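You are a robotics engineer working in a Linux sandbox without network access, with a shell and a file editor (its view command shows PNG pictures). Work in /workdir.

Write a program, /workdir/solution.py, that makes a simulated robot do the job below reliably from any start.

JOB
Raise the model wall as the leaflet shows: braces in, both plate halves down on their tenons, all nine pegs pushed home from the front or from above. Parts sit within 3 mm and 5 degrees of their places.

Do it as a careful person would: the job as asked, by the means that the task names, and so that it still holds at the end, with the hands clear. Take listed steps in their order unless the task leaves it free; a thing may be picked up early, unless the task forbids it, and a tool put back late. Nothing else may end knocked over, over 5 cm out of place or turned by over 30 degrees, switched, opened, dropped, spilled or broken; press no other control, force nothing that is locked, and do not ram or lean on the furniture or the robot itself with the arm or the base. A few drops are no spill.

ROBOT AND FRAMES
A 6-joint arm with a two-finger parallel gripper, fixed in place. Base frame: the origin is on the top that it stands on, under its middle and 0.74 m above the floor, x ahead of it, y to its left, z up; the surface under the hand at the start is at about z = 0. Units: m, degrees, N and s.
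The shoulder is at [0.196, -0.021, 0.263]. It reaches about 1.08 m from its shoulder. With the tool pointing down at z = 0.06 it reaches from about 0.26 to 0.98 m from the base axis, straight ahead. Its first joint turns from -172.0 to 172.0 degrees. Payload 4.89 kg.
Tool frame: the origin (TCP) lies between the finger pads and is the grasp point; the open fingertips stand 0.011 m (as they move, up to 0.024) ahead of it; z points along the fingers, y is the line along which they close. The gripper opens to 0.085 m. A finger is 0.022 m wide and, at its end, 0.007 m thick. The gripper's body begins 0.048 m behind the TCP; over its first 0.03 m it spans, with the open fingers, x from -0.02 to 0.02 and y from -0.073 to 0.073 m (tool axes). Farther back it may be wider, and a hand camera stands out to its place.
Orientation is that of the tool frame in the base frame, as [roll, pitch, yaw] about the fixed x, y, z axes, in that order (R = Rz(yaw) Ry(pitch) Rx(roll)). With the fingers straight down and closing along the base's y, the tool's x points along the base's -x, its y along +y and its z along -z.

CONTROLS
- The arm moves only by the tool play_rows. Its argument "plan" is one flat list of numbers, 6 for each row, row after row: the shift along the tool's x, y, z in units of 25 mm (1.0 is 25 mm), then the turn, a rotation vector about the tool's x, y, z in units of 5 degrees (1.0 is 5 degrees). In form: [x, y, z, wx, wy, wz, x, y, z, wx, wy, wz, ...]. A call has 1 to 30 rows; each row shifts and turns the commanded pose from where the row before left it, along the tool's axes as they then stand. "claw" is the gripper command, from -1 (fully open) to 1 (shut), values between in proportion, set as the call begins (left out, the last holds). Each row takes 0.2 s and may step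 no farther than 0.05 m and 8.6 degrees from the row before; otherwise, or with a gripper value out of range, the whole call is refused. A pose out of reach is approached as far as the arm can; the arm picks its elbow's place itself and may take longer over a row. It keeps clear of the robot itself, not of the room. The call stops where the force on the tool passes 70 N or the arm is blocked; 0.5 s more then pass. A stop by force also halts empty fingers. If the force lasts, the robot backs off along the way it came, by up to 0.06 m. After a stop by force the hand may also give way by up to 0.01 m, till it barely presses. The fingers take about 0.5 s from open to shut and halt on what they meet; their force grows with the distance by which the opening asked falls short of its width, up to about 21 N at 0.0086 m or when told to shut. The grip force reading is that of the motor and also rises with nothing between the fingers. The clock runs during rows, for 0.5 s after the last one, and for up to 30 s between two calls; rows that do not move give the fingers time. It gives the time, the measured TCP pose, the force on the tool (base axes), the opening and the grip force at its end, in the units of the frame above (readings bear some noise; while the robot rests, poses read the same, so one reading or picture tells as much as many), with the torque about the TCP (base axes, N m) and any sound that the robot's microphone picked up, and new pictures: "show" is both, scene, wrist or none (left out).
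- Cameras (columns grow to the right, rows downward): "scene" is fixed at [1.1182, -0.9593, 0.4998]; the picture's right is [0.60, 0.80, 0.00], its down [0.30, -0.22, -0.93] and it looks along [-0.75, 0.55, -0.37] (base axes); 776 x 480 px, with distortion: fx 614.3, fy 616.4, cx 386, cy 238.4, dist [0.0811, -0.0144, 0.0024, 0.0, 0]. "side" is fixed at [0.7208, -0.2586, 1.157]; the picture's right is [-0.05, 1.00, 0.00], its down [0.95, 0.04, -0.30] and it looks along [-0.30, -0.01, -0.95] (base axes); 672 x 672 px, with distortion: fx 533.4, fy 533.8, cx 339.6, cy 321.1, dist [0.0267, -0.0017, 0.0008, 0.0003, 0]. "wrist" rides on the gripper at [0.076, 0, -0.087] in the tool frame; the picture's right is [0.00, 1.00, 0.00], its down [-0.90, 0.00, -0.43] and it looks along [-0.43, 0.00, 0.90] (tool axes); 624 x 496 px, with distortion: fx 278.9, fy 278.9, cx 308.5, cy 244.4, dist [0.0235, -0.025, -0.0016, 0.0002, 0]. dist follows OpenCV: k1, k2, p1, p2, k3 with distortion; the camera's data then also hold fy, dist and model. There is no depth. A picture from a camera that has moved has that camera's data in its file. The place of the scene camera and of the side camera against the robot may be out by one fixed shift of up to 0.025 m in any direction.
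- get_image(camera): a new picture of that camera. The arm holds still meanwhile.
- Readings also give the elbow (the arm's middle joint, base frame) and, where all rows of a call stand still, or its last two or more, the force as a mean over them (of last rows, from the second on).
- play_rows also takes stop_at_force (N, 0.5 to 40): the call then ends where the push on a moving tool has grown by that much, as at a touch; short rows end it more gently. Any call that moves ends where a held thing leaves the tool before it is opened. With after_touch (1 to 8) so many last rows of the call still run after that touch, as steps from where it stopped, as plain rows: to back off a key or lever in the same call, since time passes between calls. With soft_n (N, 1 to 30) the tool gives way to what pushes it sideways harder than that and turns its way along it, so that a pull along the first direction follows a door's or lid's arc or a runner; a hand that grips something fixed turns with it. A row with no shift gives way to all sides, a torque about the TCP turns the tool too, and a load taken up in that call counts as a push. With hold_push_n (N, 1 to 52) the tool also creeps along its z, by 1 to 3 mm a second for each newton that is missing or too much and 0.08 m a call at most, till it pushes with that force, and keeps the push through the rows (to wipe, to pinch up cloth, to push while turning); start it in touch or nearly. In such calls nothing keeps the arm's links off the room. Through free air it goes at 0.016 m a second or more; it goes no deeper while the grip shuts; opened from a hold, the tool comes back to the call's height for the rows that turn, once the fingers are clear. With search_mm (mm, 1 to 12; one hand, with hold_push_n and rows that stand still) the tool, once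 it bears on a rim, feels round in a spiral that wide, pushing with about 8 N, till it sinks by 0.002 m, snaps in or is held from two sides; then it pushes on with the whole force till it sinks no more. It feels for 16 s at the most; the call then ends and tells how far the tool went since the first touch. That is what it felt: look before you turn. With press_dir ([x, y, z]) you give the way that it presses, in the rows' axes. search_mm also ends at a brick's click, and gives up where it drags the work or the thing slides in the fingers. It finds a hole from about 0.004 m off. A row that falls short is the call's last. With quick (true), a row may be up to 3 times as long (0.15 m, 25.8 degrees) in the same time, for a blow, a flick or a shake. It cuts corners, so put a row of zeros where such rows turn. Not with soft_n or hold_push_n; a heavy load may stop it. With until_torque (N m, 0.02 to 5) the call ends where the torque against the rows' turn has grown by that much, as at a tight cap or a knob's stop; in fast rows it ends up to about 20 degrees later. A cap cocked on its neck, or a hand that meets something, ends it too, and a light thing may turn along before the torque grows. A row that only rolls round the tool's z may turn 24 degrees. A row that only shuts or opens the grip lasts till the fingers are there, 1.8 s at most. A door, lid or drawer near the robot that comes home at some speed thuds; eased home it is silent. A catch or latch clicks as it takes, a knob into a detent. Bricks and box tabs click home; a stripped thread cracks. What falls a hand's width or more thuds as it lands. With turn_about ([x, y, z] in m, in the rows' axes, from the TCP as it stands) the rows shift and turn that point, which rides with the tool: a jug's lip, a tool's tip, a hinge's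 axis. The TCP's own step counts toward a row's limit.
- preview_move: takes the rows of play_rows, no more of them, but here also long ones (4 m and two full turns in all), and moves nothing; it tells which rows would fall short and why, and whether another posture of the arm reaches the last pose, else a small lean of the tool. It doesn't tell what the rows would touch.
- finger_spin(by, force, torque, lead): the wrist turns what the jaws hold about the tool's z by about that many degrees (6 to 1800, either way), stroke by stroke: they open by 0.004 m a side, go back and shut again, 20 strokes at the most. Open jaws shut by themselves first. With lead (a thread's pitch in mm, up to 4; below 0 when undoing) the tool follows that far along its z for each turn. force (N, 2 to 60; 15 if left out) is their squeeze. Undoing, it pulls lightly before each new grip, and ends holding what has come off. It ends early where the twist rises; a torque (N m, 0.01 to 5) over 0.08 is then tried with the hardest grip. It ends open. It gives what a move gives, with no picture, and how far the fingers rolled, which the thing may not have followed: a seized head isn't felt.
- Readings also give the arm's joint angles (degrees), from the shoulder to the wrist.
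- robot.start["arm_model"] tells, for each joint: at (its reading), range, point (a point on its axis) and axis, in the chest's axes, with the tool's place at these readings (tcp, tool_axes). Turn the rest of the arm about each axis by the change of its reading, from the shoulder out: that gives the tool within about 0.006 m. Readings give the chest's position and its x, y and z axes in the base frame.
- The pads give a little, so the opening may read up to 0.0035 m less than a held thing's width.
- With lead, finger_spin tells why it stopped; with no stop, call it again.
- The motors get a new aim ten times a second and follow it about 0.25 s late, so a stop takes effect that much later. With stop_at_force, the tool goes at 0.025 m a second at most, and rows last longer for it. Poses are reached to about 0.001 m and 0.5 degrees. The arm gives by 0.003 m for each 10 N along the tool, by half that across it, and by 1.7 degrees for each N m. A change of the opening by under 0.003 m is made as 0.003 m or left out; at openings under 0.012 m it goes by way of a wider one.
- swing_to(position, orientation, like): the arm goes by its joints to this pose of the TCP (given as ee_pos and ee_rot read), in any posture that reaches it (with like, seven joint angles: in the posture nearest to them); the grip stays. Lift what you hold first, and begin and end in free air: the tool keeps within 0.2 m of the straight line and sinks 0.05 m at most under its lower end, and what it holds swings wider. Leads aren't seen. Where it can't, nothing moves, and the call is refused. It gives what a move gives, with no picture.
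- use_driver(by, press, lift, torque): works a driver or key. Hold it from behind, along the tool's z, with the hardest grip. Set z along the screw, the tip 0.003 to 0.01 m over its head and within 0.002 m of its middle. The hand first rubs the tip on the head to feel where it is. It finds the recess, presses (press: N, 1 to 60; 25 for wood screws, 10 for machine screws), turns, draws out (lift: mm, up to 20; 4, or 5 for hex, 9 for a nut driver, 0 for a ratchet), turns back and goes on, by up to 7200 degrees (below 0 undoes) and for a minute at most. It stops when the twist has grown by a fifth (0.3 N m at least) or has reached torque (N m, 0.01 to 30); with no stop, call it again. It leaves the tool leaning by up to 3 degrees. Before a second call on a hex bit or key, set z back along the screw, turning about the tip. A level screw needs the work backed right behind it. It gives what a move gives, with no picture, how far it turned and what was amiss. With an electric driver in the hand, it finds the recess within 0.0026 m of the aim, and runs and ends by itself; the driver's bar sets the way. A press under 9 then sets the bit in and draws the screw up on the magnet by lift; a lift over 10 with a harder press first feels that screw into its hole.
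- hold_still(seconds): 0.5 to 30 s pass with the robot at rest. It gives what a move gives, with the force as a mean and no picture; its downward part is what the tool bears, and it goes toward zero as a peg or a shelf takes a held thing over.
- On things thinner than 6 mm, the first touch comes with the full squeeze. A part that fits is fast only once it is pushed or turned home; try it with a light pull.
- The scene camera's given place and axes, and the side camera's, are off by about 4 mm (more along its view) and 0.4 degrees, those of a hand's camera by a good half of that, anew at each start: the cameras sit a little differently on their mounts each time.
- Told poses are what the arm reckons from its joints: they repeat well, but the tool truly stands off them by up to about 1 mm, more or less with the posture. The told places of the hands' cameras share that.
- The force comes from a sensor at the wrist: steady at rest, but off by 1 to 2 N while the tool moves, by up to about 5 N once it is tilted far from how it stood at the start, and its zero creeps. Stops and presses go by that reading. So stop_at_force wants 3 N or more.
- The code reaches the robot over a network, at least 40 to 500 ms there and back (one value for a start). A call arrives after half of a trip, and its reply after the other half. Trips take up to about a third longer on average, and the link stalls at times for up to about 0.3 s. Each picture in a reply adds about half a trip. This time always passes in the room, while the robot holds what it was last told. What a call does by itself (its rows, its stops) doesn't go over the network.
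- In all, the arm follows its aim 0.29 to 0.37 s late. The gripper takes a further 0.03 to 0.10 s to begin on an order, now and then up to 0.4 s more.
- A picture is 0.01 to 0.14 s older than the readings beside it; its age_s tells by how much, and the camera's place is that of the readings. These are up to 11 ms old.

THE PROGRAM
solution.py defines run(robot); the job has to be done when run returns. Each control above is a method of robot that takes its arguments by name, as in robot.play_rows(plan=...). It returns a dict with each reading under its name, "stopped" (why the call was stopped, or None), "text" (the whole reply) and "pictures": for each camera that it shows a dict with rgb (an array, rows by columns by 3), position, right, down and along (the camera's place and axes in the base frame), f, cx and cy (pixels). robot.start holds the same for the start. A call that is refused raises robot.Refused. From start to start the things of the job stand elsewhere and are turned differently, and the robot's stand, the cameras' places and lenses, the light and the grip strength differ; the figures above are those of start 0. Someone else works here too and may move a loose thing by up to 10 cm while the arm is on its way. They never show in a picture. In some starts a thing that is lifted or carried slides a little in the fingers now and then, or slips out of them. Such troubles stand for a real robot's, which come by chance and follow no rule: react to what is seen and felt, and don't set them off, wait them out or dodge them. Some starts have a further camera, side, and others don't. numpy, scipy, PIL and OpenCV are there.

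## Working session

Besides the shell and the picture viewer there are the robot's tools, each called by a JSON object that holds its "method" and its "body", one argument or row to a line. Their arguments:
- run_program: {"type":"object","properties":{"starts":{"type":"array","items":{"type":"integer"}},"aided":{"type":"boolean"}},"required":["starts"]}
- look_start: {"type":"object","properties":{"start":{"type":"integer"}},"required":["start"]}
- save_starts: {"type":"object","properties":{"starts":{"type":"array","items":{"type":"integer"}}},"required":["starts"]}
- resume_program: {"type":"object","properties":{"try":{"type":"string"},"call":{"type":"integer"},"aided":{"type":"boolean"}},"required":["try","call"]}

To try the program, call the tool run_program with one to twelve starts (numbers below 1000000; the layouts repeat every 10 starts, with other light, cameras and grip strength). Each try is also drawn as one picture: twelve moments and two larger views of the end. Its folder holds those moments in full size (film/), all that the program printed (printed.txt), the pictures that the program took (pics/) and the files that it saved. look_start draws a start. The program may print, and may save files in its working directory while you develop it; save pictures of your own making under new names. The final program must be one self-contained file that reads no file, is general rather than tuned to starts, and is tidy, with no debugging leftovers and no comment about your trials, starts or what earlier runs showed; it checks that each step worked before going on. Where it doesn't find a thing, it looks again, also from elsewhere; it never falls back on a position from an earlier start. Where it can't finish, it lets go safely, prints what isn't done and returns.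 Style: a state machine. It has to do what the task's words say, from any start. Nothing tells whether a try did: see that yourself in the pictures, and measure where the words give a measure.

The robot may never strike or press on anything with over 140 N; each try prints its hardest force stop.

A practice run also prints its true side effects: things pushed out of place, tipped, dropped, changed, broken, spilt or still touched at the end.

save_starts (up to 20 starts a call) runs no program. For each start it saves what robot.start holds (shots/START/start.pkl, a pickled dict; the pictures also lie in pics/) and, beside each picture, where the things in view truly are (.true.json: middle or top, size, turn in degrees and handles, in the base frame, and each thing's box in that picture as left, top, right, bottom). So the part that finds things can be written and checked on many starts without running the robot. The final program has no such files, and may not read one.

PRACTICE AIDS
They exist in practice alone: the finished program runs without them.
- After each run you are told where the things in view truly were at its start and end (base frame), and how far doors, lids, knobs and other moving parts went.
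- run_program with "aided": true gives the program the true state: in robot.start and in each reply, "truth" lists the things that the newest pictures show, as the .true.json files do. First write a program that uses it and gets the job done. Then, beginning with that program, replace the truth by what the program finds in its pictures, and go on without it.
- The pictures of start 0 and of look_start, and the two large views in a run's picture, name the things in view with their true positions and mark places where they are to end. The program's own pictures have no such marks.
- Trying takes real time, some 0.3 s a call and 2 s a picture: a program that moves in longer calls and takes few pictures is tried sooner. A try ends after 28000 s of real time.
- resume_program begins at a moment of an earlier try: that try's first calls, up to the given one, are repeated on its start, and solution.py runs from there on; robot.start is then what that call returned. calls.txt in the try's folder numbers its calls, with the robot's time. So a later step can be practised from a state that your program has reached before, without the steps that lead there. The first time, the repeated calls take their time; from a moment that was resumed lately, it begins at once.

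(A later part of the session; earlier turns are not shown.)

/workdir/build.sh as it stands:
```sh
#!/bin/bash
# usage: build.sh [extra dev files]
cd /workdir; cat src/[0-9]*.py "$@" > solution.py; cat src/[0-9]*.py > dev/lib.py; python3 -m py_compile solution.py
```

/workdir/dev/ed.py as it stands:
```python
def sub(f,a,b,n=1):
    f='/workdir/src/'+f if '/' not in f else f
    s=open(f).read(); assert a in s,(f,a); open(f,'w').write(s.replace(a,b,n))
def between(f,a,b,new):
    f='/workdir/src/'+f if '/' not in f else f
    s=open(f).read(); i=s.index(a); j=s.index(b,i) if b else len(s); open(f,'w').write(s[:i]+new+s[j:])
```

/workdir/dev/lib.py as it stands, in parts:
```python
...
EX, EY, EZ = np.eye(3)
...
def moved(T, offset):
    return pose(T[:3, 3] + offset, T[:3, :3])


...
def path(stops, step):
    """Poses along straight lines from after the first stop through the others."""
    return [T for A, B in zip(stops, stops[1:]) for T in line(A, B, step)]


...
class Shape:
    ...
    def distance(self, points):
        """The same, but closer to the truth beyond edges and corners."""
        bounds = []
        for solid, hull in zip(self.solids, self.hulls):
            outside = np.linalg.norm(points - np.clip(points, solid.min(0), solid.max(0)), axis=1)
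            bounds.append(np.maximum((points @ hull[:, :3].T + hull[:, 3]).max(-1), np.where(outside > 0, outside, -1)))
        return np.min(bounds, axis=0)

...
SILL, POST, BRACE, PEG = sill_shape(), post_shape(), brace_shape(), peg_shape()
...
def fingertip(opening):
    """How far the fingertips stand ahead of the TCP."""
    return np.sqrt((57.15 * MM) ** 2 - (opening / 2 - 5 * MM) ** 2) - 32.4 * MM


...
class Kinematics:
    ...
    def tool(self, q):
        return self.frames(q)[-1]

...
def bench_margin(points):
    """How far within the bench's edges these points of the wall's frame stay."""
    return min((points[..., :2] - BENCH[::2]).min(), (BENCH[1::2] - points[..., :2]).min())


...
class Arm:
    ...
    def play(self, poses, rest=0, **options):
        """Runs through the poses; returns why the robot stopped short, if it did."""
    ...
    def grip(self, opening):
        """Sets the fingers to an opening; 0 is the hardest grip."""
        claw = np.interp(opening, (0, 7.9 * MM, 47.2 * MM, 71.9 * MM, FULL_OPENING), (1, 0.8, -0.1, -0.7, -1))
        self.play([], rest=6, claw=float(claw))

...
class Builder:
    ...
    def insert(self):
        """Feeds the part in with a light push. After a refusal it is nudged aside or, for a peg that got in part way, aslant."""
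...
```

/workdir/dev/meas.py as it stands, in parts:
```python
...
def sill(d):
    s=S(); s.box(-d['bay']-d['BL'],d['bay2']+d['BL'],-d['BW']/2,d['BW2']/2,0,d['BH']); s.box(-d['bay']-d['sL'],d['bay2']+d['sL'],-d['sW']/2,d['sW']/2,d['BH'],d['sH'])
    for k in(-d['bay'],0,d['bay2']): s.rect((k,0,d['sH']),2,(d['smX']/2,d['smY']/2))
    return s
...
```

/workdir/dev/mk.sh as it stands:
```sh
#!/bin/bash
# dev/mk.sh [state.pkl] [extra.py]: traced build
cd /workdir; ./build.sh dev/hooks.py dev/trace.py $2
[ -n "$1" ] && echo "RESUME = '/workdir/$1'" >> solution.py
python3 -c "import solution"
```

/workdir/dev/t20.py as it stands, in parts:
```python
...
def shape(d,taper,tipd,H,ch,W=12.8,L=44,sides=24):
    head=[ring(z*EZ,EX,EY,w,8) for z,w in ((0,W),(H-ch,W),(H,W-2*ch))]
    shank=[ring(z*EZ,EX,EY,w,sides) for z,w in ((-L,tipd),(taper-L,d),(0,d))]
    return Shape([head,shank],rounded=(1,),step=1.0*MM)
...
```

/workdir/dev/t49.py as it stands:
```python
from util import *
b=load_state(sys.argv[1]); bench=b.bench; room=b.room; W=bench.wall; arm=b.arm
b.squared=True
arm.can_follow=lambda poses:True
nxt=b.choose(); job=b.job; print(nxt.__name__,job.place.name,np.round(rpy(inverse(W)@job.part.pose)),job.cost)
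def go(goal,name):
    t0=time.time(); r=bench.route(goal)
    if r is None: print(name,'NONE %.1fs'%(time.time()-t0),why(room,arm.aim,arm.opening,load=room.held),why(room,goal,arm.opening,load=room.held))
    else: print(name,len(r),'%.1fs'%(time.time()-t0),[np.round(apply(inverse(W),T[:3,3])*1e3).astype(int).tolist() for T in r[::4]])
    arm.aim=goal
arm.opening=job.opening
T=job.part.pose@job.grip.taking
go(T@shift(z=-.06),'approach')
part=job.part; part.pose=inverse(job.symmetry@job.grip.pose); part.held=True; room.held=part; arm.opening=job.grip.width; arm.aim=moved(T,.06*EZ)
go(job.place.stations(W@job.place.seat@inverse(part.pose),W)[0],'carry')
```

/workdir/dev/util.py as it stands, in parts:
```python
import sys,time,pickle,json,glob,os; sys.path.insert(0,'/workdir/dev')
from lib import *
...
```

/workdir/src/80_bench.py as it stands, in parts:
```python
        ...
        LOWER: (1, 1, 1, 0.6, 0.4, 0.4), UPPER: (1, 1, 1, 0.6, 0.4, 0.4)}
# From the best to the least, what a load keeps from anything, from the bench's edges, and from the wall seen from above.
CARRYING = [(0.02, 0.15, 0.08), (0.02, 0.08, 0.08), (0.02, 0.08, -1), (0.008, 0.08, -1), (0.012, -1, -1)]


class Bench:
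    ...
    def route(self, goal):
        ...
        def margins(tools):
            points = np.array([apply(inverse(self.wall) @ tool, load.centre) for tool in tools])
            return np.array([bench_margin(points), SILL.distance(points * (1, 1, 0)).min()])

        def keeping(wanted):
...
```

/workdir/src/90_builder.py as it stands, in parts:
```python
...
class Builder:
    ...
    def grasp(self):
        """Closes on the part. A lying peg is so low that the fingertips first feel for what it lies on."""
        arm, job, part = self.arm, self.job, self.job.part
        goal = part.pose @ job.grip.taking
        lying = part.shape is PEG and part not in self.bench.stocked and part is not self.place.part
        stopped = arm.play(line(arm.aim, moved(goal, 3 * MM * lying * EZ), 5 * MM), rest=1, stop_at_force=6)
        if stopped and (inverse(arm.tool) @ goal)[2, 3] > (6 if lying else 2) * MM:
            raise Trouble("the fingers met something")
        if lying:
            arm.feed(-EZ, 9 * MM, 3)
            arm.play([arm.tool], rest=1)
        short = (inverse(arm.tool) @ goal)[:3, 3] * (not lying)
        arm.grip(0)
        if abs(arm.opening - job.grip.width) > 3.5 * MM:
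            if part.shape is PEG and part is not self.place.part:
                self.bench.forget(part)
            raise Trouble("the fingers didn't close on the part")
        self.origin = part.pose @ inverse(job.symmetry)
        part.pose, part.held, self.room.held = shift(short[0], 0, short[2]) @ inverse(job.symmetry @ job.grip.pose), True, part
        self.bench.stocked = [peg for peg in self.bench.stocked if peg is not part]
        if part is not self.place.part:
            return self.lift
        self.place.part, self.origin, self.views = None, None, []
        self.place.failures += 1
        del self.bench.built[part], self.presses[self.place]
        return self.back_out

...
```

```bash
cd /workdir && ls shots/3 shots/3/pics; python3 - <<'EOF'
import cv2,numpy as np,glob
ims=[]
for s in (0,1,2,3,4,5,6,7,8,9):
    fs=sorted(glob.glob(f'shots/{s}/pics/*side.png'))+sorted(glob.glob(f'shots/{s}/pics/*scene.png'))
    im=cv2.imread(fs[0]); h=330; im=cv2.resize(im,(int(im.shape[1]*h/im.shape[0]),h)); c=np.zeros((330,400,3),np.uint8); w=min(400,im.shape[1]); o=(im.shape[1]-w)//2; c[:,:w]=im[:,o:o+w]; cv2.putText(c,str(s),(5,25),0,0.9,(0,255,255),2); ims.append(c)
cv2.imwrite('v/a.png',np.vstack([np.hstack(ims[:5]),np.hstack(ims[5:])]))
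EOF
```

```text
shots/3:
pics
start.pkl

shots/3/pics:
000_scene.json
000_scene.png
000_scene.true.json
000_side.json
000_side.png
000_side.true.json
000_wrist.json
000_wrist.png
000_wrist.true.json
```

View /workdir/v/a.png

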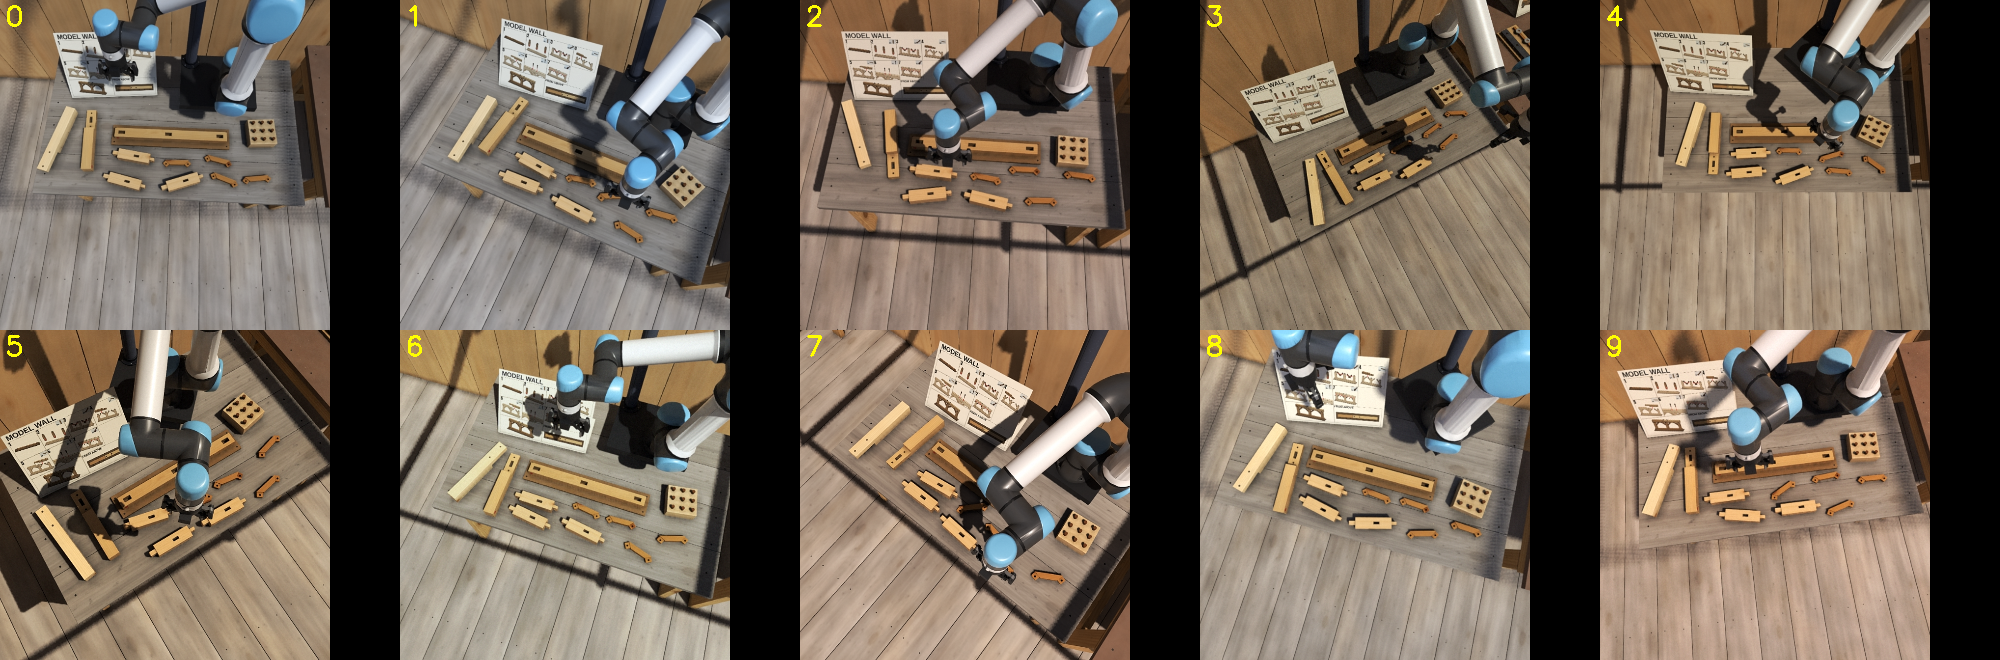

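```bash
cd /workdir && export OMP_NUM_THREADS=1 OPENBLAS_NUM_THREADS=1; sed -i 's/^b.squared=True/b.squared=True; b.misses.clear()/' dev/t49.py; (for f in $(ls runs/032_start69/state*.pkl | awk 'NR%3==1'); do echo $f; timeout 200 python3 dev/t49.py $f 2>&1 | grep -E "^carry|^approach (the|brace|peg)|^sight" | cut -c1-220; done) > /tmp/a.txt & (for f in $(ls runs/032_start68/state*.pkl | awk 'NR%3==2'); do echo $f; timeout 200 python3 dev/t49.py $f 2>&1 | grep -E "^carry|^approach (the|brace|peg)|^sight" | cut -c1-220; done) > /tmp/b.txt; wait; grep -v ^runs /tmp/a.txt /tmp/b.txt | cut -d: -f2- | paste - - | cut -c1-260
```

```text
approach the right post [-222. -197.   20.  -88.   90.  -98.] 0.5418825265318755	carry 21 0.3s [[-140, -213, 118], [-108, -162, 153], [-12, -84, 182], [103, -28, 229], [222, 0, 291], [222, 0, 181]]
approach brace 1 [ 260. -224.    9.   -0.   -0.   16.] 0.5005881876744671	carry 34 0.3s [[245, -222, 82], [188, -208, 72], [133, -187, 73], [82, -163, 87], [34, -140, 107], [-11, -120, 132], [-58, -100, 160], [-106, -82, 188], [-143, -68, 183]]
approach brace 2 [ 424. -116.    9.   -0.   -0.   -2.] 0.8158435220887995	carry 35 0.2s [[417, -121, 83], [364, -136, 71], [311, -142, 65], [257, -142, 67], [204, -138, 74], [147, -129, 88], [84, -115, 107], [21, -99, 129], [-43, -80, 152]]
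sight_tenons the lower plate half [-353.   75.    1.    1.   -0.   89.] 0.0	carry 25 1.0s [[-355, -45, 125], [-320, -69, 250], [-247, -86, 377], [-148, -83, 492], [-119, -78, 435], [-119, -78, 352], [-119, -78, 277]]
approach peg 1 [443. -17.  51.   0.   0.  -5.] 0.8541613740972204	carry 18 0.2s [[420, -42, 151], [301, -110, 207], [163, -120, 271], [37, -69, 342], [-34, 0, 371]]
approach peg 3 [364. -10.  50.  -0.  -0.  -5.] 1.5141398955808931	carry 27 0.3s [[369, -16, 157], [378, -28, 230], [334, -73, 278], [216, -136, 290], [86, -172, 285], [-34, -177, 264], [-155, -155, 227]]
approach peg 4 [364. -10.  50.   0.   0.  -5.] 1.2862908401065891	carry 38 0.3s [[369, -17, 159], [352, -47, 207], [302, -90, 221], [245, -126, 231], [180, -153, 237], [116, -170, 237], [56, -176, 234], [-6, -173, 227], [-67, -161, 217], [-125, -140, 203]]
approach peg 5 [450.  63.  51.   0.  -0.  -5.] 1.2986755024166405	carry 25 0.2s [[440, 38, 145], [375, -40, 164], [289, -102, 181], [197, -139, 194], [108, -155, 201], [14, -154, 204], [-80, -133, 203]]
approach peg 5 [367.  30.  50.   0.   0.  -5.] 1.3781262346747698	carry 41 0.5s [[372, 24, 157], [382, 12, 230], [387, 6, 322], [387, 6, 434], [387, 6, 546], [324, -69, 511], [244, -126, 464], [156, -161, 406], [74, -172, 347], [-6, -163, 278], [-80, -133, 203
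approach peg 7 [370.  70.  50.   0.   0.  -5.] 2.165869828501897	carry 32 1.0s [[380, 57, 156], [400, 33, 224], [410, 22, 312], [410, 22, 421], [364, -45, 420], [284, -121, 363], [201, -169, 292], [113, -188, 198]]
approach peg 9 [540.  12.   7.  -1.  85. 160.] 6.002799650655216	carry 31 0.4s [[529, 16, 115], [497, -19, 125], [446, -54, 116], [391, -81, 120], [337, -101, 134], [279, -117, 154], [212, -129, 179], [174, -128, 198]]
approach the middle post [-227. -101.   20.  118.   90.  112.] 1.940265042672229	carry 49 2.2s [[-142, -110, 106], [-105, -114, 171], [-87, -116, 259], [-87, -116, 371], [-87, -116, 483], [-70, -71, 398], [-43, -17, 321], [-16, 23, 264], [-5, 1, 249], [15, -10
approach brace 2 [ 57. -88.   9.   0.   0.  -6.] 0.7182994438183403	carry 44 0.7s [[57, -88, 107], [57, -88, 202], [50, -88, 251], [36, -88, 240], [23, -89, 231], [9, -90, 222], [-5, -92, 213], [-21, -97, 203], [-38, -105, 192], [-55, -115, 177], [-72, -128, 1
sight_tenons the lower plate half [-319.  -16.    0.    0.   -0.   93.] 0.0	carry 19 0.5s [[-311, -135, 120], [-311, -135, 215], [-280, -129, 276], [-216, -111, 282], [-151, -90, 281]]
approach peg 1 [463. -50.  50.   0.   0.  -8.] 0.5898410825659491	carry 16 0.1s [[434, -72, 150], [299, -128, 200], [157, -125, 253], [33, -69, 306]]
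approach peg 1 [469. -10.  50.   0.  -0.  -8.] 0.6759045016506889	carry 18 0.3s [[469, -10, 163], [382, -72, 216], [245, -110, 254], [107, -92, 295], [-10, -23, 336]]
approach peg 4 [423. -44.  49.   0.   0.  -8.] 0.7424057925243456	carry 19 0.2s [[423, -44, 163], [337, -107, 185], [204, -155, 190], [69, -168, 198], [-67, -152, 201]]
approach peg 9 [217. -95.   6.   0.  85. 104.] 16.205401681372965	carry NONE 0.0s ([34, 24, 117, 114, 102, -22], 40.0, [(32.0, 'self'), (40.0, 'arm-block')]) ([-21, 21, 136, 67, 41, 90], np.float64(-60.4), [(np.float64(-60.4), 'arm-upper'), (np.float64(-59.3),
approach peg 9 [382. -38.  50.   0.  -0.  -8.] 0.7821787002163842	carry 25 0.4s [[374, -51, 144], [335, -86, 198], [295, -105, 294], [256, -122, 413], [235, -133, 422], [235, -133, 310], [235, -132, 198]]
carry NONE 0.0s no ik no ik	
```

```bash
cd /workdir && export OMP_NUM_THREADS=1 OPENBLAS_NUM_THREADS=1; cat > /tmp/e1.py <<'EOF'
import sys; sys.path.insert(0,'/workdir/dev')
from ed import *
N='src/80_bench.py'
sub(N,'''            return np.array([bench_margin(points), SILL.distance(points * (1, 1, 0)).min()])
''','''            return np.array([min(bench_margin(point) - 0.3 * point[2] for point in points), SILL.distance(points * (1, 1, 0)).min()])
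''')
sub(N,'''# From the best to the least, what a load keeps from anything, from the bench's edges, and from the wall seen from above.
CARRYING = [(0.02, 0.15, 0.08), (0.02, 0.08, 0.08), (0.02, 0.08, -1), (0.008, 0.08, -1), (0.012, -1, -1)]
''','''# From the best to the least: how far a load keeps from anything, from the bench's edges (more when it is high), and from over the sill.
CARRYING = [(0.02, 0.085, 0.06), (0.02, 0.055, 0.08), (0.02, 0.02, 0.06), (0.02, 0.02, -1), (0.008, 0, -1), (0.012, -1, -1)]
''')
EOF
python3 /tmp/e1.py; ./build.sh; sed -i 's/for T in r\[::4\]/for T in r[::6]/' dev/t49.py; (for f in $(ls runs/032_start69/state*.pkl | awk 'NR%3==1'); do echo $f; timeout 200 python3 dev/t49.py $f 2>&1 | grep -E "^carry|^approach (the|brace|peg)|^sight" | cut -c1-220; done) > /tmp/a.txt & (for f in $(ls runs/032_start68/state*.pkl | awk 'NR%3==2'); do echo $f; timeout 200 python3 dev/t49.py $f 2>&1 | grep -E "^carry|^approach (the|brace|peg)|^sight" | cut -c1-220; done) > /tmp/b.txt; wait; grep -v ^runs /tmp/a.txt /tmp/b.txt | cut -d: -f2- | grep carry | cut -c1-200
```

```text
carry 21 0.3s [[-140, -213, 118], [-66, -123, 165], [103, -28, 229], [222, 0, 236]]
carry 34 0.3s [[245, -222, 82], [160, -198, 71], [82, -163, 87], [11, -130, 119], [-58, -100, 160], [-131, -73, 201]]
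carry 35 0.2s [[417, -121, 83], [337, -140, 67], [257, -142, 67], [178, -134, 80], [84, -115, 107], [-11, -90, 141]]
carry 24 0.9s [[-355, -45, 120], [-324, -59, 260], [-210, -82, 393], [-119, -78, 413]]
carry 18 0.2s [[420, -42, 151], [233, -123, 238], [37, -69, 342]]
carry 22 0.8s [[366, -20, 164], [233, -116, 222], [48, -168, 237], [-127, -159, 221]]
carry 38 0.3s [[369, -17, 159], [328, -69, 215], [245, -126, 231], [146, -163, 238], [56, -176, 234], [-37, -169, 222], [-125, -140, 203]]
carry 25 0.2s [[440, 38, 145], [335, -74, 173], [197, -139, 194], [62, -157, 203], [-80, -133, 203]]
carry 35 1.0s [[372, 24, 157], [388, 6, 266], [356, -54, 374], [243, -121, 352], [119, -155, 311], [-2, -154, 253]]
carry 32 1.0s [[380, 57, 156], [410, 22, 258], [410, 22, 421], [326, -85, 395], [201, -169, 292], [97, -152, 198]]
carry 31 0.4s [[529, 16, 115], [472, -38, 119], [391, -81, 120], [309, -109, 143], [212, -129, 179], [212, -118, 198]]
carry 34 2.3s [[-142, -110, 108], [-122, -125, 211], [-147, -122, 274], [-137, -109, 316], [-24, -72, 234], [62, 0, 204]]
carry 44 0.7s [[57, -88, 107], [57, -88, 257], [36, -88, 240], [16, -89, 226], [-5, -92, 213], [-29, -101, 198], [-55, -115, 177], [-72, -88, 158]]
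carry 19 0.5s [[-311, -135, 120], [-311, -136, 270], [-216, -111, 282], [-119, -78, 277]]
carry 16 0.1s [[434, -72, 150], [227, -134, 226], [33, -69, 306]]
carry 18 0.3s [[469, -10, 163], [316, -98, 235], [107, -92, 295]]
carry 19 0.2s [[423, -44, 163], [273, -136, 186], [69, -168, 198], [-135, -132, 198]]
carry NONE 0.0s ([34, 24, 117, 114, 102, -22], 40.0, [(32.0, 'self'), (40.0, 'arm-block')]) ([-21, 21, 136, 67, 41, 90], np.float64(-60.4), [(np.float64(-60.4), 'arm-upper'), (np.float64(-59.3), 'arm-
carry 20 0.2s [[382, -38, 163], [338, -100, 185], [279, -156, 192], [235, -152, 198]]
carry NONE 0.0s no ik no ik
```

```bash
cd /workdir && export OMP_NUM_THREADS=1 OPENBLAS_NUM_THREADS=1; cat > /tmp/e1.py <<'EOF'
import sys; sys.path.insert(0,'/workdir/dev')
from ed import *
sub('src/90_builder.py','''            arm.play([arm.tool], rest=1)
        short''','''            advance = fingertip(job.grip.width) - fingertip(arm.opening)  # The fingertips go forward as they close.
            arm.play([moved(arm.tool, -advance * arm.tool[2, 2] * EZ)], rest=1)
        short''')
EOF
python3 /tmp/e1.py; ./build.sh; (timeout 550 python3 dev/t3.py 2>&1 | tail -12 | cut -c1-200); dev/mk.sh ""; rm -rf src_v5; cp -r src src_v5
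```

```text
(no output)
```

```bash
cd /workdir && export OMP_NUM_THREADS=1 OPENBLAS_NUM_THREADS=1; cat dev/t3.py | head -30
```

```text
from util import *
s=pickle.load(open('shots/0/start.pkl','rb')); K=Kinematics(s)
L=pickle.load(open('dev/layouts.pkl','rb'))
for lay in map(int,sys.argv[1:]):
    room=Room(K); room.things=[Thing(SH[k],T) for k,T in L[lay]]; W=room.things[0].pose; B=room.things[1].pose
    room.things+=[Thing(PEG,B@shift(i*.04,j*.04,.05)) for i in(-1,0,1) for j in (-1,0,1)]
    room.fixtures.append(Thing(LEAFLET,W)); pl=Planner(room,W,collections.Counter())
    used=[]; out=[]; t0=time.time(); P=sum(leaflet(),[])
    while P:
        p=P[0]; parts=[t for t in room.things if t.shape is p.shape and t not in used]
        h=pl.first([x for x in P if x.shape is POST],parts) if p.shape is POST else pl.best(p,parts)
        if not h: out.append(p.name+' NONE'); P.remove(p); continue
        p=h.place; P.remove(p); used.append(h.part); T=W@p.seat@h.symmetry@h.grip.pose; G=h.part.pose@h.grip.pose; Tw=inverse(W)@T
        out.append(f"{p.name.replace("the ","")[:2]}{p.name[-1]} {h.cost:.1f}"+(f" s{K.slack(K.solve(G)):.0f}/{K.slack(K.solve(T)):.0f} z{np.round(Tw[:3,2]*10).astype(int).tolist()}".replace(', ',',') if p.shape is POST else ''))
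        h.part.pose=W@p.seat
    print('layout',lay,round(time.time()-t0),' | '.join(out))
```

```bash
cd /workdir && export OMP_NUM_THREADS=1 OPENBLAS_NUM_THREADS=1; ./build.sh; (python3 dev/t3.py 0 3 & python3 dev/t3.py 5 8; wait) | cut -c1-330; dev/mk.sh ""; tail -3 solution.py | cut -c1-150
```

```text
layout 0 20 rit 2.3 s24/6 z[-9,0,-5] | mit 4.0 s30/2 z[7,0,-7] | let 1.7 s31/23 z[-6,0,-8] | br1 1.1 | br2 1.0 | br3 1.4 | br4 2.7 | lof 0.0 | upf 1.4 | pe1 2.1 | pe2 1.4 | pe3 1.7 | pe4 1.5 | pe5 1.6 | pe6 1.7 | pe7 2.2 | pe8 2.2 | pe9 2.5
layout 3 20 rit 0.7 s24/15 z[7,0,-7] | mit 2.0 s35/6 z[7,0,-7] | let 1.7 s27/27 z[-6,0,-8] | br1 0.6 | br2 0.7 | br3 1.3 | br4 2.8 | lof 0.0 | upf 0.2 | pe1 0.9 | pe2 1.3 | pe3 1.6 | pe4 1.4 | pe5 1.4 | pe6 1.5 | pe7 2.0 | pe8 2.2 | pe9 2.3
layout 5 19 let 0.7 s33/13 z[-7,0,-7] | mit 1.8 s44/6 z[-8,0,-6] | rit 0.2 s31/28 z[-7,0,-7] | br1 0.5 | br2 0.9 | br3 2.1 | br4 2.3 | lof 0.0 | upf 0.2 | pe1 0.7 | pe2 0.8 | pe3 0.8 | pe4 0.8 | pe5 0.9 | pe6 0.9 | pe7 1.1 | pe8 1.3 | pe9 1.4
layout 8 21 let 0.4 s36/23 z[-7,0,-7] | rit 0.4 s33/18 z[7,0,-7] | mit 1.8 s35/6 z[-7,0,-7] | br1 0.6 | br2 0.9 | br3 1.0 | br4 2.6 | lof 0.0 | upf 0.2 | pe1 0.6 | pe2 0.7 | pe3 0.9 | pe4 0.8 | pe5 0.8 | pe6 0.8 | pe7 0.9 | pe8 0.9 | pe9 1.3
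    if state: print('## cut off by the dev cap')
    checkpoint(b)
    print('## %d calls, %.0f s real, %.0f s cpu, %.0f s robot' % (CALLS[0], time.time() - t0, time.process_time(), b.arm.reply['t']))
```

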